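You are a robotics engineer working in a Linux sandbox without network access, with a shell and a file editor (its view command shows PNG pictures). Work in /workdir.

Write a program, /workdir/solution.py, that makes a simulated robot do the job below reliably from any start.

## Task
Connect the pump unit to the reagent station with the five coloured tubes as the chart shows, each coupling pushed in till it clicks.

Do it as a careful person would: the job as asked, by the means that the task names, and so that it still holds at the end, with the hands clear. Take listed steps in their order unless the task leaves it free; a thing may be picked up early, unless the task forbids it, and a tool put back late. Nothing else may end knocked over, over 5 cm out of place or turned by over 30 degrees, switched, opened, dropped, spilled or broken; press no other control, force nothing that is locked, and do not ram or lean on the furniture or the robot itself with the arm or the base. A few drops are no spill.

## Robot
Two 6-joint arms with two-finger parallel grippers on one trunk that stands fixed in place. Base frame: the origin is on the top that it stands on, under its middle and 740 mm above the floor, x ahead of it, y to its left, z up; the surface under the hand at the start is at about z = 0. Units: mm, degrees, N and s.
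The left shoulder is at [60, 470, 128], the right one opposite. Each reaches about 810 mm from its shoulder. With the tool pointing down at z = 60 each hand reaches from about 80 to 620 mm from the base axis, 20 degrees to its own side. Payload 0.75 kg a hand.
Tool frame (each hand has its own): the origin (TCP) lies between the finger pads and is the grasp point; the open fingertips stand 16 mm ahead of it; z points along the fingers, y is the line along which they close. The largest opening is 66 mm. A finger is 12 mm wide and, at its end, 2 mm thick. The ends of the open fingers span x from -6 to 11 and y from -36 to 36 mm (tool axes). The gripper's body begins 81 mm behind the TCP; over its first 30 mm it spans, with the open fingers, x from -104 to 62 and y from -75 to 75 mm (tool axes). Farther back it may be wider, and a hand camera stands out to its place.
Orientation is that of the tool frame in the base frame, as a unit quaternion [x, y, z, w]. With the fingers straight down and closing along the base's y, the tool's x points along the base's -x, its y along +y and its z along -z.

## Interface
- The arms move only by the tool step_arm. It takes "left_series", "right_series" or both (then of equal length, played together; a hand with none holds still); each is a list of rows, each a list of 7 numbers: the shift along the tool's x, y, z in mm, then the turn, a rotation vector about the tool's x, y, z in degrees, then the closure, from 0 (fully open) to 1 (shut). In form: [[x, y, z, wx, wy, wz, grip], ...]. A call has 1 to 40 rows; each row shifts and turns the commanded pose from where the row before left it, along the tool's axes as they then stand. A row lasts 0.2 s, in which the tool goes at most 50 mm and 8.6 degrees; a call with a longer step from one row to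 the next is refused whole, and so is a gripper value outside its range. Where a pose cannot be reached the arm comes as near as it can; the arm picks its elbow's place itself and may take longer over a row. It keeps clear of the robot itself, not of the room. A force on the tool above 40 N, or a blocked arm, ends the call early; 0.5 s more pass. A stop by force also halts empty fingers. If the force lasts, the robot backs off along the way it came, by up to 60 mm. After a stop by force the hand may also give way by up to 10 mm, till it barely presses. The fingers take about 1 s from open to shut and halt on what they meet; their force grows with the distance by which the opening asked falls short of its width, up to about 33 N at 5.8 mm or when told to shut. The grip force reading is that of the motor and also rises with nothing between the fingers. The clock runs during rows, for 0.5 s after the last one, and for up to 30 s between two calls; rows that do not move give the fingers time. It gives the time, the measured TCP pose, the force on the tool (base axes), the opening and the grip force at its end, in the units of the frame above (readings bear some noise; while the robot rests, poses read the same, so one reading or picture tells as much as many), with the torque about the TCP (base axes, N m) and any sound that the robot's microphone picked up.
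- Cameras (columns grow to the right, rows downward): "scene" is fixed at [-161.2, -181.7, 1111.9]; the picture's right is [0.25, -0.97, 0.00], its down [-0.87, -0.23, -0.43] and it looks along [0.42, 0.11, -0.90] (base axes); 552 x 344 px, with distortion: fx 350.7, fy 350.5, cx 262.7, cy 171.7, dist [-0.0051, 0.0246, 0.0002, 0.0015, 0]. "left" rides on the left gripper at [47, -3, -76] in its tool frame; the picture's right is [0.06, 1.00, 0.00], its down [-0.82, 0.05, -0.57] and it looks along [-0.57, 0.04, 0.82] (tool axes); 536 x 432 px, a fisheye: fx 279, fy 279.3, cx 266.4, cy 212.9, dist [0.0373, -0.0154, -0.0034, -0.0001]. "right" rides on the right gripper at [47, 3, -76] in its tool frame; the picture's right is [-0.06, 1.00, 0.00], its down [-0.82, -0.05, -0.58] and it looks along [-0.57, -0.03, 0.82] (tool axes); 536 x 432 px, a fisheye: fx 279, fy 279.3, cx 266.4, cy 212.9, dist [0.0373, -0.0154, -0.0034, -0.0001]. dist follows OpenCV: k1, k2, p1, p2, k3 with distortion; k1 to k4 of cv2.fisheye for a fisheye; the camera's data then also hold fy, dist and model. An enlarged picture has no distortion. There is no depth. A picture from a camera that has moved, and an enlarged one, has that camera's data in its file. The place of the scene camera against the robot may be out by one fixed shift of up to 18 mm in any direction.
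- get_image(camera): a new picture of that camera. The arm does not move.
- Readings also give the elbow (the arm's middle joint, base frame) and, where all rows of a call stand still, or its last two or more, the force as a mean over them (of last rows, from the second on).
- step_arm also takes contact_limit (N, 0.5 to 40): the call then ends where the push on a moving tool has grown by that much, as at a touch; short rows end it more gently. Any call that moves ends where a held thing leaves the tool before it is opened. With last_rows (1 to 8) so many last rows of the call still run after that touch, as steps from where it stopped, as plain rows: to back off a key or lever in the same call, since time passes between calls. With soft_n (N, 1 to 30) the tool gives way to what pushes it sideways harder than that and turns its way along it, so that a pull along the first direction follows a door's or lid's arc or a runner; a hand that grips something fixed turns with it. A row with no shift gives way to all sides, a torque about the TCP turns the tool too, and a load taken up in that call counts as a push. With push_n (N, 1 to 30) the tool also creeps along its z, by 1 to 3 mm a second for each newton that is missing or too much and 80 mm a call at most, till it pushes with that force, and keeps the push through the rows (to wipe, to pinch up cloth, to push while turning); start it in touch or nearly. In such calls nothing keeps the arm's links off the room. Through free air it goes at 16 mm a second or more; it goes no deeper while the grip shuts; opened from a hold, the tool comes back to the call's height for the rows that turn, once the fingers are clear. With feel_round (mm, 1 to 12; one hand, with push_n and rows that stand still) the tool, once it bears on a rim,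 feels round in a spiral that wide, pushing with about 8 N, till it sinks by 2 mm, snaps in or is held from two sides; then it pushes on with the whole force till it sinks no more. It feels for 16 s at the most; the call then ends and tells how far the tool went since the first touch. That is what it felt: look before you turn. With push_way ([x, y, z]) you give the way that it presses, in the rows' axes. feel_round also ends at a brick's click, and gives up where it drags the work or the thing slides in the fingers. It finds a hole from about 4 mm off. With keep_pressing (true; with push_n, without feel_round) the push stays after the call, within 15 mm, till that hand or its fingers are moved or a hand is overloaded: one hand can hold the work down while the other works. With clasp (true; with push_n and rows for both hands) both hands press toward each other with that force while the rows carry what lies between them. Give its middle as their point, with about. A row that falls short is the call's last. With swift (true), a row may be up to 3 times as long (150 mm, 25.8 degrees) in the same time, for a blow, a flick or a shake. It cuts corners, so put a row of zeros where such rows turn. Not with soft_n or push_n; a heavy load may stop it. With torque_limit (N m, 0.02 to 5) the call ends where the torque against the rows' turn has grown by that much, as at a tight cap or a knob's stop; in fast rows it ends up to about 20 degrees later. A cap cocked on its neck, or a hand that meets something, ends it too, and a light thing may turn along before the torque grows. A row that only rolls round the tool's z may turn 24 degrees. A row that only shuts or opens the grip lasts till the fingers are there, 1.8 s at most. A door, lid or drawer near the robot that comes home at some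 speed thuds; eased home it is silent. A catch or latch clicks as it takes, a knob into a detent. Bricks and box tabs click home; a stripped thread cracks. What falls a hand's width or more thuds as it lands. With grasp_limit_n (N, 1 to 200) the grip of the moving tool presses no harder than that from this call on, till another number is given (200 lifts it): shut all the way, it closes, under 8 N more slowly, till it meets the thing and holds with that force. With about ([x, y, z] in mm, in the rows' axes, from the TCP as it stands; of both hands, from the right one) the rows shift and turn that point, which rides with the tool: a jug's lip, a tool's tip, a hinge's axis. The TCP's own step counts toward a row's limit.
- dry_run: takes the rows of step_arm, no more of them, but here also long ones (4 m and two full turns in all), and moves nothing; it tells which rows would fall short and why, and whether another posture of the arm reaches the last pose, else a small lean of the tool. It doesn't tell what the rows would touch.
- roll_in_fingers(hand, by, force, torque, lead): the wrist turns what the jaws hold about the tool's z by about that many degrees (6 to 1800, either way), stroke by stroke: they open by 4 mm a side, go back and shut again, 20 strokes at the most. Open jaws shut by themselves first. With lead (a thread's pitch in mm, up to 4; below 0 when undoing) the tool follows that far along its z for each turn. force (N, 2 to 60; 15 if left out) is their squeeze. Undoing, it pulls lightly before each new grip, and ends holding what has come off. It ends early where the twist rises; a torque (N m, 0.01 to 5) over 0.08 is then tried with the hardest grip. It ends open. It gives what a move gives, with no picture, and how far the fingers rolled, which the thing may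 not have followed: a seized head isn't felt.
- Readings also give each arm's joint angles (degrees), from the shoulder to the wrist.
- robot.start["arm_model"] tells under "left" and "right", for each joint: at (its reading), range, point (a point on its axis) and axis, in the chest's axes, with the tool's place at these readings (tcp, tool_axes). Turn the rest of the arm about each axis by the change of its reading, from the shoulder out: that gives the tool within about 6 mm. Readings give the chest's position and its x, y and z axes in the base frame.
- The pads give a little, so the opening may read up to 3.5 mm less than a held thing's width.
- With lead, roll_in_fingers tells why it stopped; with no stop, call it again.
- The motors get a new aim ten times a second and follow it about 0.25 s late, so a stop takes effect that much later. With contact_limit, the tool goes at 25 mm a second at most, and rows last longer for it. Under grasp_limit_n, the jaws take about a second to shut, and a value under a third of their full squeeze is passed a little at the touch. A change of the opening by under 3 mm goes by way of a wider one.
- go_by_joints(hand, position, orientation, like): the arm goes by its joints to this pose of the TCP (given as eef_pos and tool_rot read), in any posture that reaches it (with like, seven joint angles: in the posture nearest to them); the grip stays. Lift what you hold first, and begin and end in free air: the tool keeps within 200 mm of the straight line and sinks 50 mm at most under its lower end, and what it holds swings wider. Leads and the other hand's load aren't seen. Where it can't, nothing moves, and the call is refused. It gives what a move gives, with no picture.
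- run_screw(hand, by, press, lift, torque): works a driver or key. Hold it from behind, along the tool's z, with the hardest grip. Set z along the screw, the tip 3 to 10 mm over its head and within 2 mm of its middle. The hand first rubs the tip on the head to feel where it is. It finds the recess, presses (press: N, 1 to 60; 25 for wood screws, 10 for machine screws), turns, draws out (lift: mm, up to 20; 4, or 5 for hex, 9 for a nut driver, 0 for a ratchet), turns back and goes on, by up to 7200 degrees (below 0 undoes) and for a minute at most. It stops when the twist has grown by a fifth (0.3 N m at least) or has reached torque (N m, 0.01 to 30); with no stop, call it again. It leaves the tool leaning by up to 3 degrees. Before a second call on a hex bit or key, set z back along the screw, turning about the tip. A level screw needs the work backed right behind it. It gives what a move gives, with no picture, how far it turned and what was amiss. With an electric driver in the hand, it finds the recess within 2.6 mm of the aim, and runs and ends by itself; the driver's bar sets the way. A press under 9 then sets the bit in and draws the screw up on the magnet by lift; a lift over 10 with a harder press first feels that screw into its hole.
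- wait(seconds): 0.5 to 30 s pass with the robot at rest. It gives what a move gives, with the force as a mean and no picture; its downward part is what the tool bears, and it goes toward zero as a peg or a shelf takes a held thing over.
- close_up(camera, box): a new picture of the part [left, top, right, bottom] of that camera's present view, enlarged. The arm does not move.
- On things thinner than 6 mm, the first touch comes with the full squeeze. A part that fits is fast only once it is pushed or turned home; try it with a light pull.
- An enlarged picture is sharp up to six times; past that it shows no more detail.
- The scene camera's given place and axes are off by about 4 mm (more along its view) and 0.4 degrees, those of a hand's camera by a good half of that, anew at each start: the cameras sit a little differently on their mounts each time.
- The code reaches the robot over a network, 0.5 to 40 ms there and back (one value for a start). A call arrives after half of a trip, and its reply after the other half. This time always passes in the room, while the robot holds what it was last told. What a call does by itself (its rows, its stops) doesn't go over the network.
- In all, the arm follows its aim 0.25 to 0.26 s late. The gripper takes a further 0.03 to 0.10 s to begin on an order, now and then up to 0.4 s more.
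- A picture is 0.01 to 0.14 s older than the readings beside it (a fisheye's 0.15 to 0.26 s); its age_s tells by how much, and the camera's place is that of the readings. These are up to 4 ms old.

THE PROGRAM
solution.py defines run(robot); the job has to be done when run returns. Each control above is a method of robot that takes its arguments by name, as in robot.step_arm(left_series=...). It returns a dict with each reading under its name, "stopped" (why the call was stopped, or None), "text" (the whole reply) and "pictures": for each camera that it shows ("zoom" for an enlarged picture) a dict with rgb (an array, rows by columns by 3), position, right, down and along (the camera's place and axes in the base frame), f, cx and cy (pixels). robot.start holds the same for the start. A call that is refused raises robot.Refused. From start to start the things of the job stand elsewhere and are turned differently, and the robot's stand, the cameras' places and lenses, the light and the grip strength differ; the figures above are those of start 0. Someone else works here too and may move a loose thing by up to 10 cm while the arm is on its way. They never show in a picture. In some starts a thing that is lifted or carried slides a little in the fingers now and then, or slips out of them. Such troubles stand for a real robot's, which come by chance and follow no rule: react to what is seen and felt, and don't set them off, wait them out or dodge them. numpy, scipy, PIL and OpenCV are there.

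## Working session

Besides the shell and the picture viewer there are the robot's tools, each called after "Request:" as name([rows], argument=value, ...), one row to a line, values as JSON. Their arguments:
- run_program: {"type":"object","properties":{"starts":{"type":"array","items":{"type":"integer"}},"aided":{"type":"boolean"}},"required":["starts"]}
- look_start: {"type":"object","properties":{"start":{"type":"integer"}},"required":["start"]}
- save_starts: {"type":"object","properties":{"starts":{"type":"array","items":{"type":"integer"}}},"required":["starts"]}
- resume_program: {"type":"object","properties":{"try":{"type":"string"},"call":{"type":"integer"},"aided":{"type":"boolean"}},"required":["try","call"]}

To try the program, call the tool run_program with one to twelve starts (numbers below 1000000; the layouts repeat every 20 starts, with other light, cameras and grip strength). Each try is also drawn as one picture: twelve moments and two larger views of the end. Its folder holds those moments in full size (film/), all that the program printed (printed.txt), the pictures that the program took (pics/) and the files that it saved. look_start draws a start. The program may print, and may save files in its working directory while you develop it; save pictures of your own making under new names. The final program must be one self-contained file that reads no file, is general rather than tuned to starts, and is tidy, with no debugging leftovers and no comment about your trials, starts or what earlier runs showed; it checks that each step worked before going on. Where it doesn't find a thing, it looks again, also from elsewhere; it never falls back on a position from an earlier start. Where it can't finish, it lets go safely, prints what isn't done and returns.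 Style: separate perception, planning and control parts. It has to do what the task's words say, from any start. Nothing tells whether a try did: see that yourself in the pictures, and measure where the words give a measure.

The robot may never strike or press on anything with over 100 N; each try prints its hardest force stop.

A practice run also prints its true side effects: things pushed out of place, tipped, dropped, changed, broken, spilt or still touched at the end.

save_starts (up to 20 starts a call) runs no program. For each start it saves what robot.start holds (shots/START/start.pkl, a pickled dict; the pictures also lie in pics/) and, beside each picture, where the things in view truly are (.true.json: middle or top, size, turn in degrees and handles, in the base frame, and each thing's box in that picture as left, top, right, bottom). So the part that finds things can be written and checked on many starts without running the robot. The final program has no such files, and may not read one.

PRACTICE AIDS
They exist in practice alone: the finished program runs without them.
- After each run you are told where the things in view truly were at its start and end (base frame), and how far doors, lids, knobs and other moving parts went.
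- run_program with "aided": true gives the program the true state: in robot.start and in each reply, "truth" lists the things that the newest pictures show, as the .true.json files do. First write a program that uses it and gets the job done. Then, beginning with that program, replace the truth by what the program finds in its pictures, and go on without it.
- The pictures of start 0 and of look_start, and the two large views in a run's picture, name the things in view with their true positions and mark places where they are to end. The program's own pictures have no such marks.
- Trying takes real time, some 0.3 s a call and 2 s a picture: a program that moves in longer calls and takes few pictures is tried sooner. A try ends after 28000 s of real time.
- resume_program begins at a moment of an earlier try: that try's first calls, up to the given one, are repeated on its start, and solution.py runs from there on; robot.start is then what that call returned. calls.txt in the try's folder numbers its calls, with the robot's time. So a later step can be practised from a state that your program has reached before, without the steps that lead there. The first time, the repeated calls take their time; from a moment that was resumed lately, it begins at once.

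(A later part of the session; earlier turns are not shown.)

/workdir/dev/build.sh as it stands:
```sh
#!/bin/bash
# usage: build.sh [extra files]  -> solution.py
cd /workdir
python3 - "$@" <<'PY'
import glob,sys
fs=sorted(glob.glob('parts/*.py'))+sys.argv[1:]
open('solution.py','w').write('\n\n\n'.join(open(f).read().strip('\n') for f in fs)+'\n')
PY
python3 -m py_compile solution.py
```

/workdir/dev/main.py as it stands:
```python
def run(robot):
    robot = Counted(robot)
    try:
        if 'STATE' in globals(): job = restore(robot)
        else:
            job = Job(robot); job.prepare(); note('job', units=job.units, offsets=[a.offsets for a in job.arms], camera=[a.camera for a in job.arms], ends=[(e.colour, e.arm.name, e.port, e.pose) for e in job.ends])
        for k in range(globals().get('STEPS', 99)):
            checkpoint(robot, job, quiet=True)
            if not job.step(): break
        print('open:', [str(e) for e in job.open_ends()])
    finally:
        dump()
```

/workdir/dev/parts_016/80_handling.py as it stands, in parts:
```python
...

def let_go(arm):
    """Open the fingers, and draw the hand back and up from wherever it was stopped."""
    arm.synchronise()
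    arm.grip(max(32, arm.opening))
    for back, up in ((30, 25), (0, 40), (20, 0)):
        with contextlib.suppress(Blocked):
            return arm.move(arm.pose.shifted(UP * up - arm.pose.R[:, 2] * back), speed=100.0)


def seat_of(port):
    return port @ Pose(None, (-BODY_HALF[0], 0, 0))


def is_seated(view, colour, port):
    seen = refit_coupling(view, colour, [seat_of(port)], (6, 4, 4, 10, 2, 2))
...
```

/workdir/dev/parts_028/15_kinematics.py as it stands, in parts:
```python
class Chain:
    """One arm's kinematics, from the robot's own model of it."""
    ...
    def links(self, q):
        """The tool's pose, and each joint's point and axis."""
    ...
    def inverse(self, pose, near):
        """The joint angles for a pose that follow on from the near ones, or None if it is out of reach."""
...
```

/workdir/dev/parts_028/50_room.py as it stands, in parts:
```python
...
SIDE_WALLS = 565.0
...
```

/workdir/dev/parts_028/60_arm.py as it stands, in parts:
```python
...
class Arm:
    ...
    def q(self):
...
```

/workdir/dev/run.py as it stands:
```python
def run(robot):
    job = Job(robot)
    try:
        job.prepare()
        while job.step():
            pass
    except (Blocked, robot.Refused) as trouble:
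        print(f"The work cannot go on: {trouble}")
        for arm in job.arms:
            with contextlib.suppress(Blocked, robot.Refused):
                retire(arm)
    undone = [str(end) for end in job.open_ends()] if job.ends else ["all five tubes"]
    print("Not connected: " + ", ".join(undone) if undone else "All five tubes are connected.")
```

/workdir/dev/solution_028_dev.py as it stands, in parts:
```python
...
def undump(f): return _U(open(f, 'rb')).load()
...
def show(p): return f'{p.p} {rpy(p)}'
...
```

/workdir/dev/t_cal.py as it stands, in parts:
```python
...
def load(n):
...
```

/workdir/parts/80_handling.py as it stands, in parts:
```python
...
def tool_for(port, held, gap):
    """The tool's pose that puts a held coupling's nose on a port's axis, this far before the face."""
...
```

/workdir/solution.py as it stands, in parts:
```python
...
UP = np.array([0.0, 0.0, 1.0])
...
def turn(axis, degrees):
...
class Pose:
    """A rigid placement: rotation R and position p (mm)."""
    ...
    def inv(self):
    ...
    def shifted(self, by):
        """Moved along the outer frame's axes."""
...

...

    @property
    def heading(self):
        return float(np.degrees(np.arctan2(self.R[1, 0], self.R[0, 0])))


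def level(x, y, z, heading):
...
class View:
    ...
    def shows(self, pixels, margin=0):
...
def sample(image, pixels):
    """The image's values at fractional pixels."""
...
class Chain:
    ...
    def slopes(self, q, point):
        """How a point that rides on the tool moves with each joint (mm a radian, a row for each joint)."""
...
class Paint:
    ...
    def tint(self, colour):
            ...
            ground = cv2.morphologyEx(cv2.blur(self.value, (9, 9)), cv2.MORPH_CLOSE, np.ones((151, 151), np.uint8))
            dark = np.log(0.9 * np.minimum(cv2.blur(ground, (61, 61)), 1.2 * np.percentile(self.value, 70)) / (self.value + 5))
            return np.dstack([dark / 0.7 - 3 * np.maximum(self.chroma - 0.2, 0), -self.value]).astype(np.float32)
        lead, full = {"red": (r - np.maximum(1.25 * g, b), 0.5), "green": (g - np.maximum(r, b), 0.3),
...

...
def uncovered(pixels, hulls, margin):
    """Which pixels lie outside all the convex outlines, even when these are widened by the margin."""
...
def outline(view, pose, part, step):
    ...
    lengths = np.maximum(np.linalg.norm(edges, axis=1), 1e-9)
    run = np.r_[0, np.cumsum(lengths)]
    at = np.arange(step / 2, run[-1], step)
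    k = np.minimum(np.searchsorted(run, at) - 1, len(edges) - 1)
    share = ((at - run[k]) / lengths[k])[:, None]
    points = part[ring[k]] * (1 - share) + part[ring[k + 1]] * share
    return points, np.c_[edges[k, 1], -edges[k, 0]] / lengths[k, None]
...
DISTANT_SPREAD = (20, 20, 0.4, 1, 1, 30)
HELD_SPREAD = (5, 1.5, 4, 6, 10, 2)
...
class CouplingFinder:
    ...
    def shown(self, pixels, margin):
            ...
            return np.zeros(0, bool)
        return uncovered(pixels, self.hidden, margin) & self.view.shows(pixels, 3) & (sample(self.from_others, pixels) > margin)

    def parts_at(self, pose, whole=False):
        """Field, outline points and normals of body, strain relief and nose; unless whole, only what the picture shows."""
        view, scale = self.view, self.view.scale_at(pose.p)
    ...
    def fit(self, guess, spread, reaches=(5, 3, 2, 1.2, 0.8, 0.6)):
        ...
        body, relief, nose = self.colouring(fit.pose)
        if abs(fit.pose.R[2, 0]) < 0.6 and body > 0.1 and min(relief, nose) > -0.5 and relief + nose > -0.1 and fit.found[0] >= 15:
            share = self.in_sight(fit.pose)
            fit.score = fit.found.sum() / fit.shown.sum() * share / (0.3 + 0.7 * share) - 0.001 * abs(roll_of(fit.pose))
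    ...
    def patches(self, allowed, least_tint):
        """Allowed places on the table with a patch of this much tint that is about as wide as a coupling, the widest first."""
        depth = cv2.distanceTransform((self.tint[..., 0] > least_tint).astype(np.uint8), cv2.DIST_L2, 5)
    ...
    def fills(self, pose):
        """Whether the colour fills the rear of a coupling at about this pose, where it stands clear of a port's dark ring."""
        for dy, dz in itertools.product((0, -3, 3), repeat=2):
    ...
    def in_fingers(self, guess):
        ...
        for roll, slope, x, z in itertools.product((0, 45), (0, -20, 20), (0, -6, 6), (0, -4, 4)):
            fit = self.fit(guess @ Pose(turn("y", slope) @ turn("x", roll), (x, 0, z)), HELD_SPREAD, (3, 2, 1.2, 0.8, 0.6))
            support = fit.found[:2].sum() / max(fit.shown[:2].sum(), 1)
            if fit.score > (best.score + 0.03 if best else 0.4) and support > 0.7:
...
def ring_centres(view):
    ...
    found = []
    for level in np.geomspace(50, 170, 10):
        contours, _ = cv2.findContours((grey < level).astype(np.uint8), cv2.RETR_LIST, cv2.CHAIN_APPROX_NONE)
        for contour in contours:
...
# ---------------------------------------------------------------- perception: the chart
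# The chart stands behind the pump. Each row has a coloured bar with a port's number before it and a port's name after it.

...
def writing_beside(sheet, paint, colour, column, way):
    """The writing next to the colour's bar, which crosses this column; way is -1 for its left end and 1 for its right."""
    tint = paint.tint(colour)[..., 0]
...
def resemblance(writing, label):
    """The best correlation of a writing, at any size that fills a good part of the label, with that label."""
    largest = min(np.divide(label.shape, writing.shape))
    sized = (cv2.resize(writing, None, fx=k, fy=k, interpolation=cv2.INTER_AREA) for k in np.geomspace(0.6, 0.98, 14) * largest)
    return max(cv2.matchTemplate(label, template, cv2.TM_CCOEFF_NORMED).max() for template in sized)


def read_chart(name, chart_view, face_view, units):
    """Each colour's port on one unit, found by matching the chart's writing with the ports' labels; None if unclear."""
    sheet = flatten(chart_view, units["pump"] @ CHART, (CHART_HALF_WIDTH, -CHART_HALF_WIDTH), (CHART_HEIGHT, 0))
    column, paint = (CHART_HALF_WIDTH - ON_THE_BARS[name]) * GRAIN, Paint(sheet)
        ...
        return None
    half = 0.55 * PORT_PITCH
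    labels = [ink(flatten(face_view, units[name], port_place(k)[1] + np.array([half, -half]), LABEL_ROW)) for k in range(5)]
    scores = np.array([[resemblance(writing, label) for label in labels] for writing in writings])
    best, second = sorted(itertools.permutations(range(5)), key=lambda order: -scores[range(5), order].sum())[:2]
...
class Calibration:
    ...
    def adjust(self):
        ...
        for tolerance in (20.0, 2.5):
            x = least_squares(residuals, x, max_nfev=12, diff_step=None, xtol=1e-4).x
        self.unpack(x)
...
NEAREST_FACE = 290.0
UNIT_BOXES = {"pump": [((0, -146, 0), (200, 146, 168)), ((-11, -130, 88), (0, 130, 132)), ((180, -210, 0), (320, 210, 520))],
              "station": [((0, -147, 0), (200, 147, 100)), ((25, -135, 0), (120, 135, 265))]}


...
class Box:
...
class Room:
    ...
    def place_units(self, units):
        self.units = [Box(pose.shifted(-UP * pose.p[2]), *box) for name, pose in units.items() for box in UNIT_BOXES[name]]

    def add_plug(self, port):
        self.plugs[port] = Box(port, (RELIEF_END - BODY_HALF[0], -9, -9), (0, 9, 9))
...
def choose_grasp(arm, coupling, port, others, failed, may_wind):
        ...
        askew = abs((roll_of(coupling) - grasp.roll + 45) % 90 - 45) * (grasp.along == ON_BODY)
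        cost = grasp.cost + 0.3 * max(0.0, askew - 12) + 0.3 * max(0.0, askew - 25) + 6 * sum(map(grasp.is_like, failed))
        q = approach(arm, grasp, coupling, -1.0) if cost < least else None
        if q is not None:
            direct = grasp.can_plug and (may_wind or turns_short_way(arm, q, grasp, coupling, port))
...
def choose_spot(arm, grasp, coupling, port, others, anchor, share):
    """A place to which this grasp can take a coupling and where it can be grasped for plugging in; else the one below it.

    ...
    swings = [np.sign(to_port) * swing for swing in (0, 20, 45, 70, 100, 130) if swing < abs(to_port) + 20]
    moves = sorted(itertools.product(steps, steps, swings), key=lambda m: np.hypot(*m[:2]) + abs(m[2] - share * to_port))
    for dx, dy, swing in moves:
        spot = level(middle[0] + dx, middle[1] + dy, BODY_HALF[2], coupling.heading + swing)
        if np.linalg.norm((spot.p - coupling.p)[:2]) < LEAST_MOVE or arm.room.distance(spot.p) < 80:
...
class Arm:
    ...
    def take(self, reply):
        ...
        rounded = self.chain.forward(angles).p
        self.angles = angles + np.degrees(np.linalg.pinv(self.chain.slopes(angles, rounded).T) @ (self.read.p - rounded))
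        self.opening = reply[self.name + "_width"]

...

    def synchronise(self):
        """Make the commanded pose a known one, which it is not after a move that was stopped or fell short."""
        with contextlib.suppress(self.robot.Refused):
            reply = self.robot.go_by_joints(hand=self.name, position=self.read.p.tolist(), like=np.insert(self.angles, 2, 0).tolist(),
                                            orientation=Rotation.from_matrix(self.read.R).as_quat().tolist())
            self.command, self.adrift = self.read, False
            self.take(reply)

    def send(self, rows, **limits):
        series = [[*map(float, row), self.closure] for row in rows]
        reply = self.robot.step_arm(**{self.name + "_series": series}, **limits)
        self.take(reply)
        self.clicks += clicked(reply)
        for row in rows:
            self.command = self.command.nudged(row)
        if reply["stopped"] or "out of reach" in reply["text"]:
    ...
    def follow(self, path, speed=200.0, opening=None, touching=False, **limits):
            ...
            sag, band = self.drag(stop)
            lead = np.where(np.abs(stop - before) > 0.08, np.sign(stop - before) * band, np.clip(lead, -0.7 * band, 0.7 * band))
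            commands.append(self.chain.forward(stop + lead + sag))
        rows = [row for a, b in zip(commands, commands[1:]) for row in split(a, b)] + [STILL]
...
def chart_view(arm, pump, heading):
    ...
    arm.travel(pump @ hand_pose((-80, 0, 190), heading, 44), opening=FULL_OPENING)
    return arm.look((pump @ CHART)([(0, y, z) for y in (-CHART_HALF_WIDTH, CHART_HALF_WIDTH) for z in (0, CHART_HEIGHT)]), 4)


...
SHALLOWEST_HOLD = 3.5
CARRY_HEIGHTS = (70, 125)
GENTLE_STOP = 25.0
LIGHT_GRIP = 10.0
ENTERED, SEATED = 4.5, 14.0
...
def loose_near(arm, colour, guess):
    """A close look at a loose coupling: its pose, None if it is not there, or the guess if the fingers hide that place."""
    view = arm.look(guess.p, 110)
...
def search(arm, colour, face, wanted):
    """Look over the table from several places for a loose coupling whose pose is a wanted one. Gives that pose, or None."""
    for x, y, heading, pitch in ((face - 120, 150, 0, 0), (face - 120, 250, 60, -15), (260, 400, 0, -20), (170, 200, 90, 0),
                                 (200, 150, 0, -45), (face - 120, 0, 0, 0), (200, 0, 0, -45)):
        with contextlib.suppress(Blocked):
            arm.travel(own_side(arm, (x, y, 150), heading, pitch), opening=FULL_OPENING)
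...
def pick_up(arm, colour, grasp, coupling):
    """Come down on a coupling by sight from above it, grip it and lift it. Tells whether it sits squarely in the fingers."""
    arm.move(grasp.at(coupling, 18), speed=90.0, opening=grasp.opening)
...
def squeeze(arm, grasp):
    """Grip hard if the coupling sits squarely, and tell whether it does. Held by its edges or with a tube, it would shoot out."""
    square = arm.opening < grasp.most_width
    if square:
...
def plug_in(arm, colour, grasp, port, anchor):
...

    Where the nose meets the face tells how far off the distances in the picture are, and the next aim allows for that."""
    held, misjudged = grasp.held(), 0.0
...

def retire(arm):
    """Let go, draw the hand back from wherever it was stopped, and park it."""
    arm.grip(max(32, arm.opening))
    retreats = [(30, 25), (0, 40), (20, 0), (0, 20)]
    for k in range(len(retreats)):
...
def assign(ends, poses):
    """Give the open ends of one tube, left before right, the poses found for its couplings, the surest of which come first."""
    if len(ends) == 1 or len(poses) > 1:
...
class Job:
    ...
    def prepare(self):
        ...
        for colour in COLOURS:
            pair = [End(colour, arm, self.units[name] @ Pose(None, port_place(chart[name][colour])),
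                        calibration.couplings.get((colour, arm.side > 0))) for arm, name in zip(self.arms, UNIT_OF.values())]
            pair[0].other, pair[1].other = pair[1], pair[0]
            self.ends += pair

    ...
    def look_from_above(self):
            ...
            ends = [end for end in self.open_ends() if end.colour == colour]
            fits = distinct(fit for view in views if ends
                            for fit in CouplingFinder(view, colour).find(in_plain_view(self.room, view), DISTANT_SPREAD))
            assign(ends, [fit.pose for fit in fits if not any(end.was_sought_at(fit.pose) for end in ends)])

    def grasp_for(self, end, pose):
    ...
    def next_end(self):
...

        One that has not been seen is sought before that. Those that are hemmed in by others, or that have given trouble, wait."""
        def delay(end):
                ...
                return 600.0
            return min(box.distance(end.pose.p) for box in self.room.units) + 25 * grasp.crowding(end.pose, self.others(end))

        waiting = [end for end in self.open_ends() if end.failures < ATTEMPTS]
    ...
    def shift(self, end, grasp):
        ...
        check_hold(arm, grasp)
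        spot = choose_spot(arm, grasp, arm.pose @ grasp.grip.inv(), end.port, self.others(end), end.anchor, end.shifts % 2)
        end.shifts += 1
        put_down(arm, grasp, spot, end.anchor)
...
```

```bash
cd /workdir; python3 - <<'E'
def sub(f, *pairs):
    p='parts/'+f+'.py'; s=open(p).read()
    for a,b in pairs:
        assert s.count(a)==1,(f,a,s.count(a))
        s=s.replace(a,b)
    open(p,'w').write(s)

sub('18_outlines',
("""            dark = np.log(0.9 * np.minimum(cv2.blur(ground, (61, 61)), 1.2 * np.percentile(self.value, 70)) / (self.value + 5))
""","""            ground = np.minimum(cv2.blur(ground, (61, 61)), 1.2 * np.percentile(self.value, 70))
            dark = np.log(0.9 * ground / (self.value + 5))
"""),
("""    run = np.r_[0, np.cumsum(lengths)]
    at = np.arange(step / 2, run[-1], step)
    k = np.minimum(np.searchsorted(run, at) - 1, len(edges) - 1)
    share = ((at - run[k]) / lengths[k])[:, None]
""","""    arc = np.r_[0, np.cumsum(lengths)]
    at = np.arange(step / 2, arc[-1], step)
    k = np.minimum(np.searchsorted(arc, at) - 1, len(edges) - 1)
    share = ((at - arc[k]) / lengths[k])[:, None]
"""))

sub('20_coupling',
("""        return uncovered(pixels, self.hidden, margin) & self.view.shows(pixels, 3) & (sample(self.from_others, pixels) > margin)
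""","""        clear_of_tubes = sample(self.from_others, pixels) > margin
        return uncovered(pixels, self.hidden, margin) & self.view.shows(pixels, 3) & clear_of_tubes
"""),
("Field, outline points and normals of body, strain relief and nose; unless whole, only what the picture shows.",
 "Field, outline points and normals of body, strain relief and nose; unless whole, only those that show."),
("""        if abs(fit.pose.R[2, 0]) < 0.6 and body > 0.1 and min(relief, nose) > -0.5 and relief + nose > -0.1 and fit.found[0] >= 15:
""","""        well_coloured = body > 0.1 and min(relief, nose) > -0.5 and relief + nose > -0.1
        if well_coloured and abs(fit.pose.R[2, 0]) < 0.6 and fit.found[0] >= 15:
"""),
("Allowed places on the table with a patch of this much tint that is about as wide as a coupling, the widest first.",
 "Allowed places on the table with a patch of this much tint about as wide as a coupling, the widest first."),
("Whether the colour fills the rear of a coupling at about this pose, where it stands clear of a port's dark ring.",
 "Whether the colour fills the rear of a coupling at about this pose, which is clear of a port's dark ring."),
("""            fit = self.fit(guess @ Pose(turn("y", slope) @ turn("x", roll), (x, 0, z)), HELD_SPREAD, (3, 2, 1.2, 0.8, 0.6))
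""","""            start = guess @ Pose(turn("y", slope) @ turn("x", roll), (x, 0, z))
            fit = self.fit(start, HELD_SPREAD, (3, 2, 1.2, 0.8, 0.6))
"""))

sub('30_ports',
("""    for level in np.geomspace(50, 170, 10):
        contours, _ = cv2.findContours((grey < level)""","""    for threshold in np.geomspace(50, 170, 10):
        contours, _ = cv2.findContours((grey < threshold)"""))

sub('35_chart',
("# The chart stands behind the pump. Each row has a coloured bar with a port's number before it and a port's name after it.",
 "# The chart stands behind the pump. Each row has a port's number, a coloured bar and a port's name."),
("The writing next to the colour's bar, which crosses this column; way is -1 for its left end and 1 for its right.",
 "The writing next to the colour's bar, which crosses this column; way is -1 for its left end, 1 for its right."),
("""    largest = min(np.divide(label.shape, writing.shape))
    sized = (cv2.resize(writing, None, fx=k, fy=k, interpolation=cv2.INTER_AREA) for k in np.geomspace(0.6, 0.98, 14) * largest)
""","""    scales = np.geomspace(0.6, 0.98, 14) * min(np.divide(label.shape, writing.shape))
    sized = (cv2.resize(writing, None, fx=k, fy=k, interpolation=cv2.INTER_AREA) for k in scales)
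"""),
("def read_chart(name, chart_view, face_view, units):","def read_chart(name, of_chart, of_face, units):"),
("""    \"\"\"Each colour's port on one unit, found by matching the chart's writing with the ports' labels; None if unclear.\"\"\"
""","""    \"\"\"Each colour's port on one unit, from a view of the chart and one of the unit's face; None if that is unclear.

    The chart's writing is matched with the labels under the ports.\"\"\"
"""),
("flatten(chart_view, units","flatten(of_chart, units"),
("""    half = 0.55 * PORT_PITCH
    labels = [ink(flatten(face_view, units[name], port_place(k)[1] + np.array([half, -half]), LABEL_ROW)) for k in range(5)]
""","""    sides = np.array([0.55, -0.55]) * PORT_PITCH
    labels = [ink(flatten(of_face, units[name], port_place(k)[1] + sides, LABEL_ROW)) for k in range(5)]
"""))

sub('40_calibration',(", diff_step=None",""))

sub('50_room',
("""UNIT_BOXES = {"pump": [((0, -146, 0), (200, 146, 168)), ((-11, -130, 88), (0, 130, 132)), ((180, -210, 0), (320, 210, 520))],
              "station": [((0, -147, 0), (200, 147, 100)), ((25, -135, 0), (120, 135, 265))]}
""","""PUMP_CASE, PUMP_HEADS = ((0, -146, 0), (200, 146, 168)), ((-11, -130, 88), (0, 130, 132))
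CHART_STAND = ((180, -210, 0), (320, 210, 520))
STATION_CASE, BOTTLES = ((0, -147, 0), (200, 147, 100)), ((25, -135, 0), (120, 135, 265))
UNIT_BOXES = {"pump": [PUMP_CASE, PUMP_HEADS, CHART_STAND], "station": [STATION_CASE, BOTTLES]}
"""),
("""        self.units = [Box(pose.shifted(-UP * pose.p[2]), *box) for name, pose in units.items() for box in UNIT_BOXES[name]]
""","""        self.units = [Box(pose.shifted(-UP * pose.p[2]), *box)
                      for name, pose in units.items() for box in UNIT_BOXES[name]]
"""))

sub('54_grasps',
("""        cost = grasp.cost + 0.3 * max(0.0, askew - 12) + 0.3 * max(0.0, askew - 25) + 6 * sum(map(grasp.is_like, failed))
""","""        cost = grasp.cost + 0.3 * max(0.0, askew - 12) + 0.3 * max(0.0, askew - 25)
        cost += 6 * sum(map(grasp.is_like, failed))
"""),
("A place to which this grasp can take a coupling and where it can be grasped for plugging in; else the one below it.",
 "A place to which this grasp can take a coupling and where it can be grasped for plugging in; else right below."),
("""    moves = sorted(itertools.product(steps, steps, swings), key=lambda m: np.hypot(*m[:2]) + abs(m[2] - share * to_port))
    for dx, dy, swing in moves:
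""","""    moves = itertools.product(steps, steps, swings)
    for dx, dy, swing in sorted(moves, key=lambda m: np.hypot(*m[:2]) + abs(m[2] - share * to_port)):
"""))

sub('60_arm',
("""        self.angles = angles + np.degrees(np.linalg.pinv(self.chain.slopes(angles, rounded).T) @ (self.read.p - rounded))
""","""        slopes = self.chain.slopes(angles, rounded).T
        self.angles = angles + np.degrees(np.linalg.pinv(slopes) @ (self.read.p - rounded))
"""),
("""            reply = self.robot.go_by_joints(hand=self.name, position=self.read.p.tolist(), like=np.insert(self.angles, 2, 0).tolist(),
                                            orientation=Rotation.from_matrix(self.read.R).as_quat().tolist())
""","""            reply = self.robot.go_by_joints(hand=self.name, position=self.read.p.tolist(),
                                            orientation=Rotation.from_matrix(self.read.R).as_quat().tolist(),
                                            like=np.insert(self.angles, 2, 0).tolist())
"""),
("""        reply = self.robot.step_arm(**{self.name + "_series": series}, **limits)
""","""        try:
            reply = self.robot.step_arm(**{self.name + "_series": series}, **limits)
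        except self.robot.Refused as refusal:
            raise Blocked(str(refusal)) from refusal
"""),
("""            lead = np.where(np.abs(stop - before) > 0.08, np.sign(stop - before) * band, np.clip(lead, -0.7 * band, 0.7 * band))
""","""            moving = np.abs(stop - before) > 0.08
            lead = np.where(moving, np.sign(stop - before) * band, np.clip(lead, -0.7 * band, 0.7 * band))
"""))

sub('70_survey',
("""    return arm.look((pump @ CHART)([(0, y, z) for y in (-CHART_HALF_WIDTH, CHART_HALF_WIDTH) for z in (0, CHART_HEIGHT)]), 4)
""","""    corners = [(0, y, z) for y in (-CHART_HALF_WIDTH, CHART_HALF_WIDTH) for z in (0, CHART_HEIGHT)]
    return arm.look((pump @ CHART)(corners), 4)
"""))

sub('80_handling',
("A close look at a loose coupling: its pose, None if it is not there, or the guess if the fingers hide that place.",
 "A close look at a loose coupling: its pose, None if it is not there, or the guess if the fingers hide it."),
("""    \"\"\"Look over the table from several places for a loose coupling whose pose is a wanted one. Gives that pose, or None.\"\"\"
    for x, y, heading, pitch in ((face - 120, 150, 0, 0), (face - 120, 250, 60, -15), (260, 400, 0, -20), (170, 200, 90, 0),
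                                 (200, 150, 0, -45), (face - 120, 0, 0, 0), (200, 0, 0, -45)):
""","""    \"\"\"Look over the table from several places for a loose coupling at a wanted pose. Gives that pose, or None.\"\"\"
    lookouts = [(face - 120, 150, 0, 0), (face - 120, 250, 60, -15), (260, 400, 0, -20), (170, 200, 90, 0),
                (200, 150, 0, -45), (face - 120, 0, 0, 0), (200, 0, 0, -45)]
    for x, y, heading, pitch in lookouts:
"""),
("Come down on a coupling by sight from above it, grip it and lift it. Tells whether it sits squarely in the fingers.",
 "Come down on a coupling by sight, grip it and lift it. Tells whether it sits squarely in the fingers."),
("""    \"\"\"Grip hard if the coupling sits squarely, and tell whether it does. Held by its edges or with a tube, it would shoot out.\"\"\"
""","""    \"\"\"Grip hard if the coupling sits squarely in the fingers, and tell whether it does.

    Held by its edges or together with a tube, it would shoot out.\"\"\"
"""),
("Where the nose meets the face tells how far off the distances in the picture are, and the next aim allows for that.",
 "Where the nose meets the face tells how far off the distances in the picture are; the next aim allows for that."),
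("""def retire(arm):
    \"\"\"Let go, draw the hand back from wherever it was stopped, and park it.\"\"\"
    arm.grip(max(32, arm.opening))
""","""def let_go(arm):
    \"\"\"Open the fingers. What they hold in the air is first drawn back and lowered, as far as it goes freely.\"\"\"
    back = arm.pose.shifted(-40 * arm.pose.R[:, 2] * (1, 1, 0))
    low = Pose(back.R, (*back.p[:2], LET_GO_HEIGHT))
    if arm.is_holding and arm.pose.p[2] > LET_GO_HEIGHT + 15 and arm.has_room_at(low, arm.opening, 2.0):
        with contextlib.suppress(Blocked):
            arm.move(back, low, speed=25.0, touching=True, contact_limit=GENTLE_STOP)
    arm.grip(max(32, arm.opening))


def retire(arm):
    \"\"\"Let go, draw the hand back from wherever it was stopped, and park it.\"\"\"
    let_go(arm)
"""),
("CARRY_HEIGHTS = (70, 125)\n","CARRY_HEIGHTS = (70, 125)\nLET_GO_HEIGHT = 32.0\n"))

sub('60_arm',
("""    def synchronise(self):""","""    @property
    def is_holding(self):
        return self.closure == 1 and self.opening > 2

    def synchronise(self):"""))

sub('90_job',
("Give the open ends of one tube, left before right, the poses found for its couplings, the surest of which come first.",
 "Give the open ends of one tube, left before right, the poses found for its couplings (the surest come first)."),
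("""            pair = [End(colour, arm, self.units[name] @ Pose(None, port_place(chart[name][colour])),
                        calibration.couplings.get((colour, arm.side > 0))) for arm, name in zip(self.arms, UNIT_OF.values())]
""","""            pair = [End(colour, arm, self.units[name] @ Pose(None, port_place(chart[name][colour])),
                        calibration.couplings.get((colour, arm.side > 0)))
                    for arm, name in zip(self.arms, UNIT_OF.values())]
"""),
("""            fits = distinct(fit for view in views if ends
                            for fit in CouplingFinder(view, colour).find(in_plain_view(self.room, view), DISTANT_SPREAD))
            assign(ends, [fit.pose for fit in fits if not any(end.was_sought_at(fit.pose) for end in ends)])
""","""            if ends:
                fits = distinct(fit for view in views for fit in
                                CouplingFinder(view, colour).find(in_plain_view(self.room, view), DISTANT_SPREAD))
                assign(ends, [fit.pose for fit in fits if not any(end.was_sought_at(fit.pose) for end in ends)])
"""),
("One that has not been seen is sought before that. Those that are hemmed in by others, or that have given trouble, wait.",
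 "One that has not been seen is sought before that. Those that are hemmed in, or have given trouble, wait."),
("""            return min(box.distance(end.pose.p) for box in self.room.units) + 25 * grasp.crowding(end.pose, self.others(end))
""","""            from_units = min(box.distance(end.pose.p) for box in self.room.units)
            return from_units + 25 * grasp.crowding(end.pose, self.others(end))
"""),
("""        spot = choose_spot(arm, grasp, arm.pose @ grasp.grip.inv(), end.port, self.others(end), end.anchor, end.shifts % 2)
""","""        coupling = arm.pose @ grasp.grip.inv()
        spot = choose_spot(arm, grasp, coupling, end.port, self.others(end), end.anchor, end.shifts % 2)
"""))
E
grep -n '.\{121,\}' parts/*.py | cut -c7-; dev/build.sh dev/run.py; wc -l solution.py; ls runs/028_start143/pics | head -5; cat dev/state.sh
```

```text
1932 solution.py
000_left.json
000_left.png
000_right.json
000_right.png
000_scene.json
#!/bin/bash
# usage: state.sh run_folder call -> dev/state.py
python3 - "$1" "$2" <<'PY'
import sys,base64,zlib
b=open(f'{sys.argv[1]}/ck_{sys.argv[2]}.pkl','rb').read()
open('/workdir/dev/state.py','w').write(f'STATE_CALL = {sys.argv[2]}\nSTATE = {base64.b64encode(zlib.compress(b))!r}\n')
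PY
```

View /workdir/start0/pics/000_scene.png

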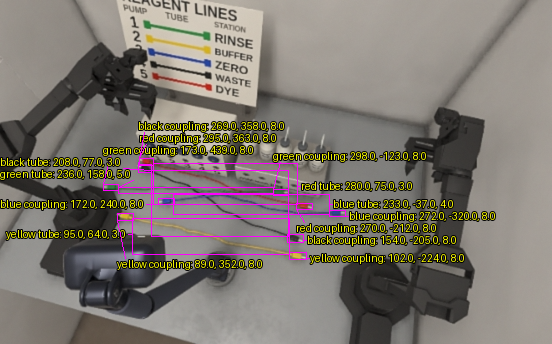

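```bash
cd /workdir; ls runs/028_start140 | grep ck_ | sort -t_ -k2 -n | tr '\n' ' '; python3 dev/story.py runs/028_start140 | head -20 | cut -c1-260
```

```text
ck_39.pkl ck_85.pkl ck_132.pkl ck_193.pkl ck_245.pkl ck_291.pkl ck_321.pkl ck_354.pkl ck_390.pkl ck_424.pkl ck_452.pkl 
#39 r green [298 -126 -78] -> [298 -125 9 / -78 0 1] (15, 20, 0, 15, -21) shift w8.1
#53 r green [217 -130 -58] -> [214 -136 11 / -60 1 0] (38, 0, 0, 25, -1) D w15.1 | *13.2 ok
#85 r red [269 -216 -90] -> [266 -215 7 / -90 -2 3] (0, 10, 0, 25, -1) shift w14.9
#98 r red [216 -215 -44] -> [217 -226 9 / -63 -1 0] (38, 0, 0, 25, -1) D w14.8 | *14.1 ok
#132 l red [297 320 77] -> [298 315 8 / 77 -1 -7] (15, -38, 1, 15, -21) shift w7.7
#148 l red [226 300 58] -> [224 309 10 / 61 6 -0] (38, 0, 0, 25, -1) D w14.8 |  miss1.4 | *14.7 ok
#193 l black [272 358 81] -> [269 352 5 / 80 -1 -0] (-15, -20, 0, 25, -1) shift w14.9
#209 l black [212 294 36] -> [218 312 6 / 46 -2 0] (38, 0, 0, 25, -1) D w14.9 | *13.9 ok
#245 r blue [271 -328 -80] -> [266 -324 7 / -79 -1 0] (15, 0, 0, 25, -1) shift w14.9
#260 r blue [226 -365 -79] -> [228 -367 9 / -79 -1 0] (38, 0, 0, 25, -1) D w14.9 | *13.1 ok
#291 l green [181 364 60] -> [183 360 8 / 60 -0 -0] (38, 0, 0, 25, -1) D w14.6 | *13.6 ok
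#321 r black [151 -269 -66] -> [153 -268 5 / -66 -2 1] (38, 0, 0, 25, -1) D w14.8 | *13.7 ok
#354 r yellow [98 -224 -82] -> [99 -222 9 / -82 -0 1] (38, -10, 0, 25, -1) D w15.1 | *12.5 ok
#390 l blue [95 231 102] -> [95 228 10 / 101 -0 0] (38, 20, 0, 25, -1) D w14.7 | *12.1 ok
#424 l yellow [82 298 88] -> [84 296 10 / 88 0 -0] (38, 10, 0, 25, -1) D w14.7 | *14.0 ok
```

```bash
cd /workdir; dev/state.sh runs/028_start140 291; cat > dev/inject.py <<'E'
STEPS = 5
_lu, _count = line_up, [0]
def line_up(arm, port, held):
    _lu(arm, port, held)
    _count[0] += 1
    if _count[0] == 1:
        arm.move(tool_for(port, held, -3), speed=25.0, touching=True)
        raise Blocked('injected at the port')
_ts = take_sight
def take_sight(arm, *a):
    if _count[0] == 2 and not globals().get('DONE2'):
        globals()['DONE2'] = True
        arm.move(arm.pose.shifted(np.array([-40, 0, 30.0])))
        raise Blocked('injected in the air')
    return _ts(arm, *a)
_lg = let_go
def let_go(arm):
    a = arm.pose.p.copy(); h = arm.is_holding; _lg(arm); print('let_go', h, a, arm.pose.p)
E
dev/build.sh dev/hook.py dev/state.py dev/inject.py dev/main.py; python3 dev/pick.py 1 700 028_start140:34 2>&1 | tail -2; grep -n close_up runs/028_start140/calls.txt | head -12 | cut -c1-120
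```

```text
         ~~~^^^
KeyError: 34
5:5 3.8 s close_up
6:6 3.8 s close_up
7:7 3.9 s close_up
8:8 3.9 s close_up
9:9 3.9 s close_up
10:10 3.9 s close_up
30:30 105.3 s close_up
33:33 117.8 s close_up
36:36 130.1 s close_up
38:38 132.0 s close_up
41:41 139.5 s close_up
43:43 140.8 s close_up
```

Request:
resume_program(try="028_start140", call=291)

```text
start 140: the program ran to its end; ended at 766 s after 172 calls; force stops 0; side effects: none; picture: runs/029_start140/film.png
truly, at the start (base frame, mm): blue tube middle [233.0, -37.0, 4.0]; blue coupling middle [172.0, 240.0, 8.0], turned -78.0 degrees; blue coupling middle [272.0, -320.0, 8.0], turned -178.0 degrees; green tube middle [236.0, 158.0, 5.0]; green coupling middle [173.0, 439.0, 8.0], turned -76.0 degrees; green coupling middle [298.0, -123.0, 8.0], turned -77.0 degrees; red tube middle [280.0, 75.0, 3.0]; red coupling middle [295.0, 363.0, 8.0], turned 17.0 degrees; red coupling middle [270.0, -212.0, 8.0], turned 11.0 degrees; yellow tube middle [95.0, 64.0, 3.0]; yellow coupling middle [89.0, 352.0, 8.0], turned -63.0 degrees; yellow coupling middle [102.0, -224.0, 8.0], turned -106.0 degrees; black tube middle [208.0, 77.0, 3.0]; black coupling middle [269.0, 358.0, 8.0], turned 51.0 degrees; black coupling middle [154.0, -205.0, 8.0], turned -77.0 degrees
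truly, at the end (base frame, mm): blue tube middle [161.0, 2.0, 22.0]; blue coupling middle [100.0, 227.0, 8.0], turned 7.0 degrees; blue coupling middle [298.0, -2.0, 60.0], turned 55.0 degrees; green tube middle [180.0, 130.0, 33.0]; green coupling middle [296.0, 318.0, 60.0], turned 134.0 degrees; green coupling middle [298.0, -56.0, 60.0], turned -122.0 degrees; red tube middle [157.0, -3.0, 26.0]; red coupling middle [298.0, 102.0, 60.0], turned 47.0 degrees; red coupling middle [298.0, -110.0, 60.0], turned -109.0 degrees; yellow tube middle [133.0, 25.0, 20.0]; yellow coupling middle [84.0, 300.0, 8.0], turned 14.0 degrees; yellow coupling middle [298.0, -164.0, 60.0], turned 46.0 degrees; black tube middle [183.0, -24.0, 28.0]; black coupling middle [298.0, 156.0, 60.0], turned 68.0 degrees; black coupling middle [298.0, -218.0, 60.0], turned -106.0 degrees
Trouble with the green coupling for the pump: injected at the port
let_go True [278.8 315.5  72.4] [253.7 317.2  30. ]
let_go False [243.6 282.  135.2] [243.8 281.8 135.6]
Trouble with the black coupling for the station: injected in the air
let_go True [ 203.6 -220.5  127. ] [ 177.8 -219.8   31. ]
let_go False [ 237.2 -256.4  133.7] [ 237.3 -256.7  133.7]
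open: ['the yellow coupling for the pump', 'the blue coupling for the pump']
```

```bash
cd /workdir; dev/build.sh dev/run.py; wc -l solution.py; awk 'length>120' solution.py | wc -l; grep -n "open(\|pickle\|truth\|STATE\|note(" solution.py; tail -18 solution.py; python3 dev/pick.py 1 700 028_start140:30 2>&1 | tail -2; cat dev/judge.py
```

```text
1932 solution.py
0
        if self.open_ends():
            self.look_from_above()
        return True


def run(robot):
    job = Job(robot)
    try:
        job.prepare()
        while job.step():
            pass
    except (Blocked, robot.Refused) as trouble:
        print(f"The work cannot go on: {trouble}")
        for arm in job.arms:
            with contextlib.suppress(Blocked, robot.Refused):
                retire(arm)
    undone = [str(end) for end in job.open_ends()] if job.ends else ["all five tubes"]
    print("Not connected: " + ", ".join(undone) if undone else "All five tubes are connected.")
# usage: judge.py batch: clicks, troubles and times of each run
exec(open('/workdir/dev/P.py').read())
for run in sorted(glob.glob(f'runs/{sys.argv[1]}_*')):
    L=undump(run+'/log.pkl'); n=lambda k: sum(e['kind']==k for e in L)
    sends=[e for e in L if e['kind']=='send']
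    print(run[5:],'picks',n('pick'),'pushes',n('push'),'ok',sum(e['kind']=='pushed' and bool(e['ok']) for e in L),'snaps',sum('snap' in e['text'] for e in sends),
          'thuds',sum('thud' in e['text'] for e in sends),'stops',[(e['call'],e['stopped'][:50]) for e in sends if e['stopped']],'t',sends[-1]['t'])
```

View /workdir/runs/029_start140/film.png

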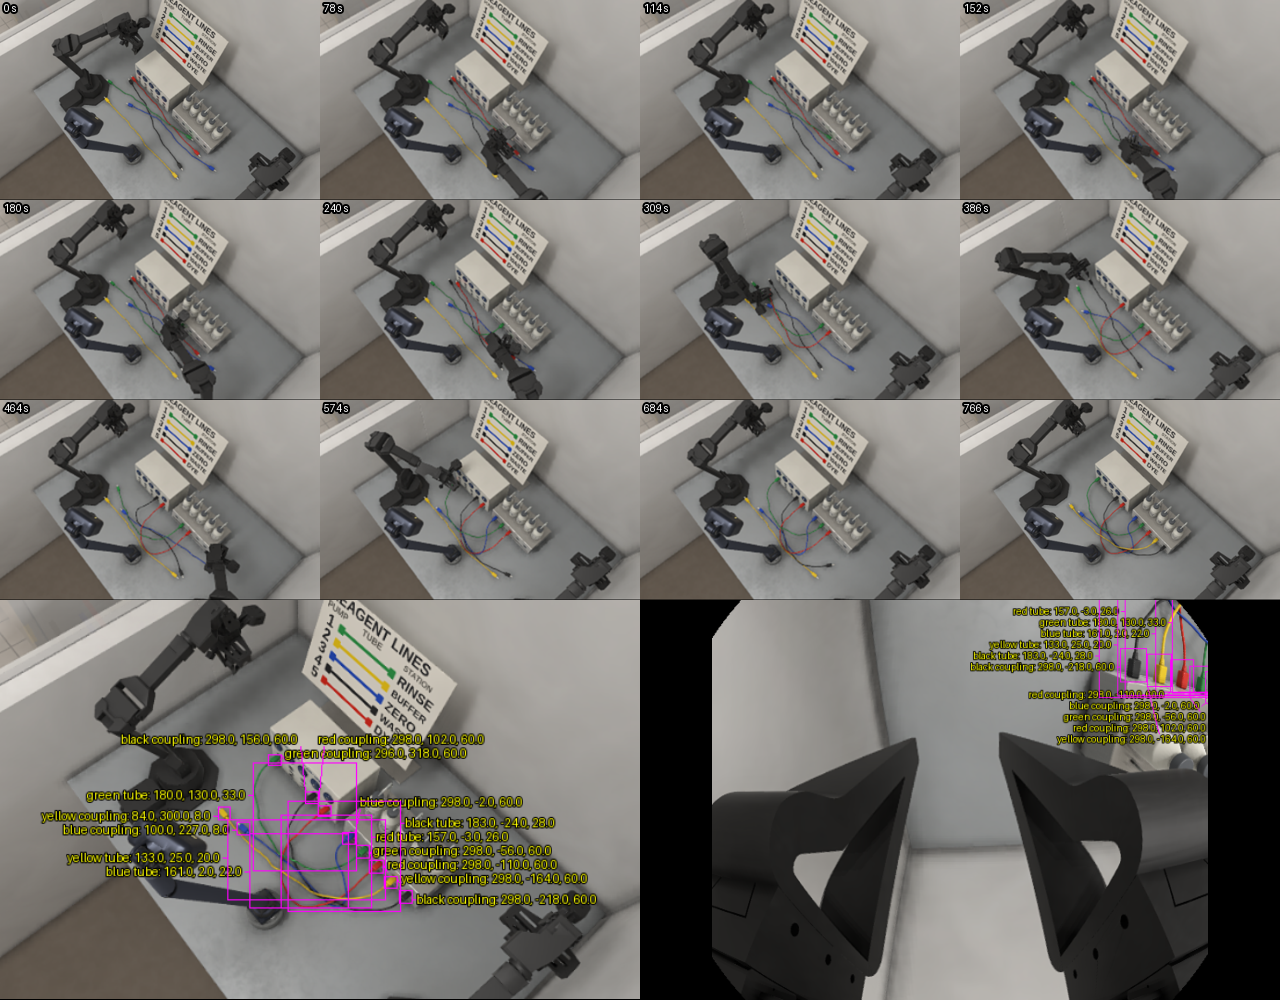

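```bash
cd /workdir; python3 dev/story.py runs/029_start140 | cut -c1-260; python3 dev/judge.py 029; cat dev/t28.py | head -20; ls runs/029_start140 | head -30
```

```text
#291 l green [181 364 60] -> [183 360 8 / 60 -0 -0] (38, 0, 0, 25, -1) D w15.0
#328 l green [264 329 23] -> [265 326 8 / 22 -0 -0] (38, 0, 0, 25, -1) D w15.1 | *12.7 ok
#363 r black [151 -269 -65] -> [153 -269 5 / -66 -3 1] (38, 0, 0, 25, -1) D w14.9 !395 the right upper arm leant on something, up to 45 N hardest press of base, trunk  !397 the right upper arm leant on something, up to 38 N hardest press of base, trunk  !398 t
#398 r black [191 -239 -32] !399 hardest press of base, trunk or arm so far: 45 N -> [194 -238 5 / -33 -3 0] (38, 0, 0, 25, -1) D !401 hardest press of base, trunk or arm so far: 45 N !403 hardest press of base, trunk or arm so far: 45 N !404 hardest press of 
#430 r yellow [98 -225 -82] !431 hardest press of base, trunk or arm so far: 45 N -> [100 -222 9 / -82 -0 1] (38, -10, 0, 25, -1) D !433 hardest press of base, trunk or arm so far: 45 N !435 hardest press of base, trunk or arm so far: 45 N !436 hardest press o
029_start140 picks 5 pushes 3 ok 3 snaps 3 thuds 0 stops [(395, 'stopped in row 4 (right hand): the arm was blocked')] t 765.5
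# sends in a range
exec(open('/workdir/dev/P.py').read())
np.set_printoptions(precision=0,suppress=True,linewidth=250)
L=undump('runs/'+sys.argv[1]+'/log.pkl'); lo,hi=int(sys.argv[2]),int(sys.argv[3])
for e in L:
    if e['kind']=='send' and lo<=e['call']<=hi: print(e['call'],e['arm'][0],e['rows'],e['pose'].p,e['command'].p-e['read'].p,e['angles'],'F',e['force'],'w',e['opening'],e['text'][:330] if 'stops so' not in e['text'][:10] else '')
calls.txt
ck_291.pkl
ck_320.pkl
ck_363.pkl
ck_384.pkl
ck_430.pkl
film
film.png
log.pkl
pics
printed.txt
solution.py
```

```bash
cd /workdir; python3 dev/t28.py 029_start140 386 398 | cut -c1-330; echo; python3 dev/t28.py 029_start140 336 356 | cut -c1-200; grep -l "leant" runs/02[3-8]_*/log.pkl; ls runs/029_start140/film
```

```text
386 r 10 [ 238. -222.  131.] [2. 1. 2.] [ 70. -12. 126. -28.  58.  80.] F [ 1. -0.  2.] w 65.9 
388 r 5 [ 215. -222.  132.] [3. 3. 5.] [ 59.  -8. 119.  -1.  68.  57.] F [-2. -4. -2.] w 65.9 
390 r 5 [ 239. -187.  132.] [1. 1. 1.] [ 72.  -6. 119. -28.  60.  82.] F [ 1. -0.  2.] w 65.9 
392 r 3 [ 237. -256.  134.] [ 4. -1.  2.] [ 67. -19. 132. -27.  58.  77.] F [0. 3. 1.] w 65.9 
394 r 3 [ 237. -257.  134.] [ 4. -1.  2.] [ 67. -19. 132. -27.  58.  77.] F [0. 4. 1.] w 65.9 
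395 r 4 [ 229. -258.  181.] [0. 0. 0.] [ 69. -22. 124. -25.  69.  74.] F [2. 1. 2.] w 65.9 the right upper arm leant on something, up to 45 N | hardest press of base, trunk or arm so far: 45 N | stops so far: 1 | stopped in row 4 (right hand): the arm was blocked (upper arm on something outside); the commanded pose is now the me
397 r 4 [ 230. -256.  215.] [ 1. -0. 15.] [ 69. -22. 118. -25.  76.  71.] F [ 1.  6. -4.] w 65.9 the right upper arm leant on something, up to 38 N | hardest press of base, trunk or arm so far: 45 N | stops so far: 1
398 r 7 [ 300. -475.  321.] [1. 3. 5.] [ -0. -19.  92.  -1. 105.  -2.] F [-3.  0. -4.] w 65.9 the right upper arm leant on something, up to 40 N | hardest press of base, trunk or arm so far: 45 N | stops so far: 1

336 l 2 [258. 322.  21.] [ 4. -3.  6.] [ 67.  -1. 149. -58.  49. 132.] F [-1.  0. -1.] w 25.2 
337 l 3 [258. 322.  22.] [ 3. -3.  6.] [ 67.  -1. 149. -58.  49. 132.] F [-1.  0.  0.] w 15.3 
338 l 3 [258. 322.  22.] [ 3. -3.  6.] [ 67.  -1. 149. -58.  49. 131.] F [-1. -1. -1.] w 15.1 
339 l 5 [257. 323.  76.] [ 5. -5.  8.] [ 67. -13. 145. -49.  58. 117.] F [ 0. -0. -3.] w 15.1 
340 l 5 [246. 315.  77.] [2. 1. 1.] [ 68. -22. 153. -55.  47. 102.] F [-0. -3.  0.] w 15.1 
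341 l 2 [246. 316.  68.] [2. 1. 0.] [ 68. -21. 154. -56.  46. 105.] F [-1. -1.  2.] w 15.1 
343 l 3 [263. 315.  72.] [ 3. -3.  5.] [ 62. -20. 152. -56.  43. 100.] F [-2.  2.  0.] w 15.1 
344 l 3 [270. 315.  72.] [ 3. -3.  6.] [ 60. -19. 151. -56.  42.  98.] F [-3.  2. -2.] w 15.1 
345 l 2 [273. 315.  74.] [ 3. -3.  7.] [ 59. -19. 151. -56.  41.  97.] F [-2.  0. -3.] w 15.1 
346 l 2 [273. 315.  73.] [-0. -0.  1.] [ 59. -19. 151. -56.  41.  97.] F [ 0. -2.  2.] w 15.1 
347 l 3 [279. 315.  73.] [ 4. -3.  5.] [ 58. -18. 150. -56.  40.  96.] F [-3.  1. -2.] w 15.1 
348 l 2 [284. 316.  73.] [ 6. -2.  7.] [ 56. -18. 150. -56.  39.  95.] F [-4. -1. -2.] w 15.1 
349 l 2 [286. 315.  73.] [12. -0. 11.] [ 55. -18. 150. -56.  38.  94.] F [-13.   0.  -3.] w 15.1 
350 l 2 [288. 316.  74.] [16.  1. 13.] [ 55. -18. 149. -56.  38.  93.] F [-12.  -2.  -7.] w 15.1 
351 l 2 [289. 316.  74.] [18.  2. 16.] [ 54. -18. 149. -56.  38.  92.] F [-14.  -2. -10.] w 15.1 heard: snap
352 l 2 [288. 316.  74.] [-3. -3.  1.] [ 55. -18. 149. -55.  38.  92.] F [11. -1. -3.] w 15.1 
353 l 2 [288. 316.  74.] [16.  1. 15.] [ 55. -18. 149. -55.  38.  92.] F [-10.  -0.  -8.] w 15.1 
354 l 2 [288. 316.  74.] [ 2. -2.  5.] [ 55. -18. 149. -55.  38.  92.] F [ 9. -1. -9.] w 15.1 
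355 l 3 [288. 316.  74.] [ 2. -2.  5.] [ 55. -18. 149. -55.  39.  92.] F [ 2.  0. -2.] w 31.9 
356 l 3 [283. 316. 104.] [ 2. -5.  7.] [ 56. -23. 146. -48.  45.  84.] F [-1.  1. -3.] w 31.9 
00_0s.png
01_78s.png
02_114s.png
03_152s.png
04_180s.png
05_240s.png
06_309s.png
07_386s.png
08_464s.png
09_574s.png
10_684s.png
11_766s.png
```

```bash
cd /workdir; cat dev/P.py | head -30; cat > dev/t40.py <<'E'
exec(open('/workdir/dev/P.py').read())
np.set_printoptions(precision=1,suppress=True,linewidth=250)
import pickle
S=pickle.load(open('shots/0/start.pkl','rb'))
ch={n:Chain(S['arm_model'][n],np.array(S['chest position'])) for n in ('left','right')}
rows=[]
for run in sorted(glob.glob('runs/*_start*')):
    if not os.path.exists(run+'/log.pkl'): continue
    try: L=undump(run+'/log.pkl')
    except Exception as e: continue
    for e in L:
        if e['kind']=='send' and 'angles' in e and 'pose' in e:
            c=ch[e['arm']]; q=c.inverse(e['pose'],e['angles'])
            if q is None: continue
            tool,j,a=c.links(q)
            side=45*abs(a[1,1])+22*abs(a[1,0])
            cl=SIDE_WALLS+8-max(abs(j[2][1]),abs(j[1][1]))-side
            lean='upper arm leant' in e.get('text','')
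            if cl<14 or lean: rows.append((cl,run[5:],e['call'],e['arm'][0],lean,q[:3].round(1),e['angles'][:2].round(1),j[2].round(),round(side)))
rows.sort(key=lambda r:r[0])
print(len(rows))
for r in [r for r in rows if r[4]][:25]: print(round(r[0],1),*r[1:])
print()
for arm in 'lr':
    for r in [r for r in rows if not r[4] and r[3]==arm][:10]: print(round(r[0],1),*r[1:])
E
python3 dev/t40.py
```

```text
import glob,pickle,sys,json,time
for _f in sorted(glob.glob('/workdir/parts/*.py')): exec(compile(open(_f).read(),_f,'exec'))
np.set_printoptions(precision=2,suppress=True,linewidth=200)
sys.path.insert(0,'/workdir/dev')
from mont import mont
def loadview(f):
    c=json.load(open(f.replace('.png','.json'))); c['rgb']=cv2.imread(f)[:,:,::-1].copy(); return View(c)
def bgr(v): return v.rgb[:,:,::-1].copy()
def draw(im,v,pose,col=(0,255,255),k=1):
    for part in (BODY,RELIEF,NOSE):
        cv2.polylines(im,[(((hull_of(v,pose(part))+.5)*k-.5)*16).astype(np.int32)],True,col,1,cv2.LINE_AA,4)
def rpy(p): return Rotation.from_matrix(p.R).as_euler('ZYX',degrees=True)
exec(compile(open('/workdir/dev/hook.py').read(),'hook','exec'))
np.set_printoptions(precision=2,suppress=True,linewidth=200)Traceback (most recent call last):
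  File "/workdir/dev/t40.py", line 12, in <module>
    if e['kind']=='send' and 'angles' in e and 'pose' in e:
       ~^^^^^^^^
KeyError: 'kind'
```

```bash
cd /workdir; sed -i "s/e\['kind'\]=='send'/isinstance(e,dict) and e.get('kind')=='send'/" dev/t40.py; timeout 550 python3 dev/t40.py
```

```text
Traceback (most recent call last):
  File "/workdir/dev/t40.py", line 13, in <module>
    c=ch[e['arm']]; q=c.inverse(e['pose'],e['angles'])
                      ~~~~~~~~~^^^^^^^^^^^^^^^^^^^^^^^
  File "/workdir/parts/15_kinematics.py", line 40, in inverse
    error = np.r_[pose.p - now.p, 200 * cv2.Rodrigues(pose.R @ now.R.T)[0].ravel()]
                  ^^^^^^
AttributeError: 'tuple' object has no attribute 'p'
```

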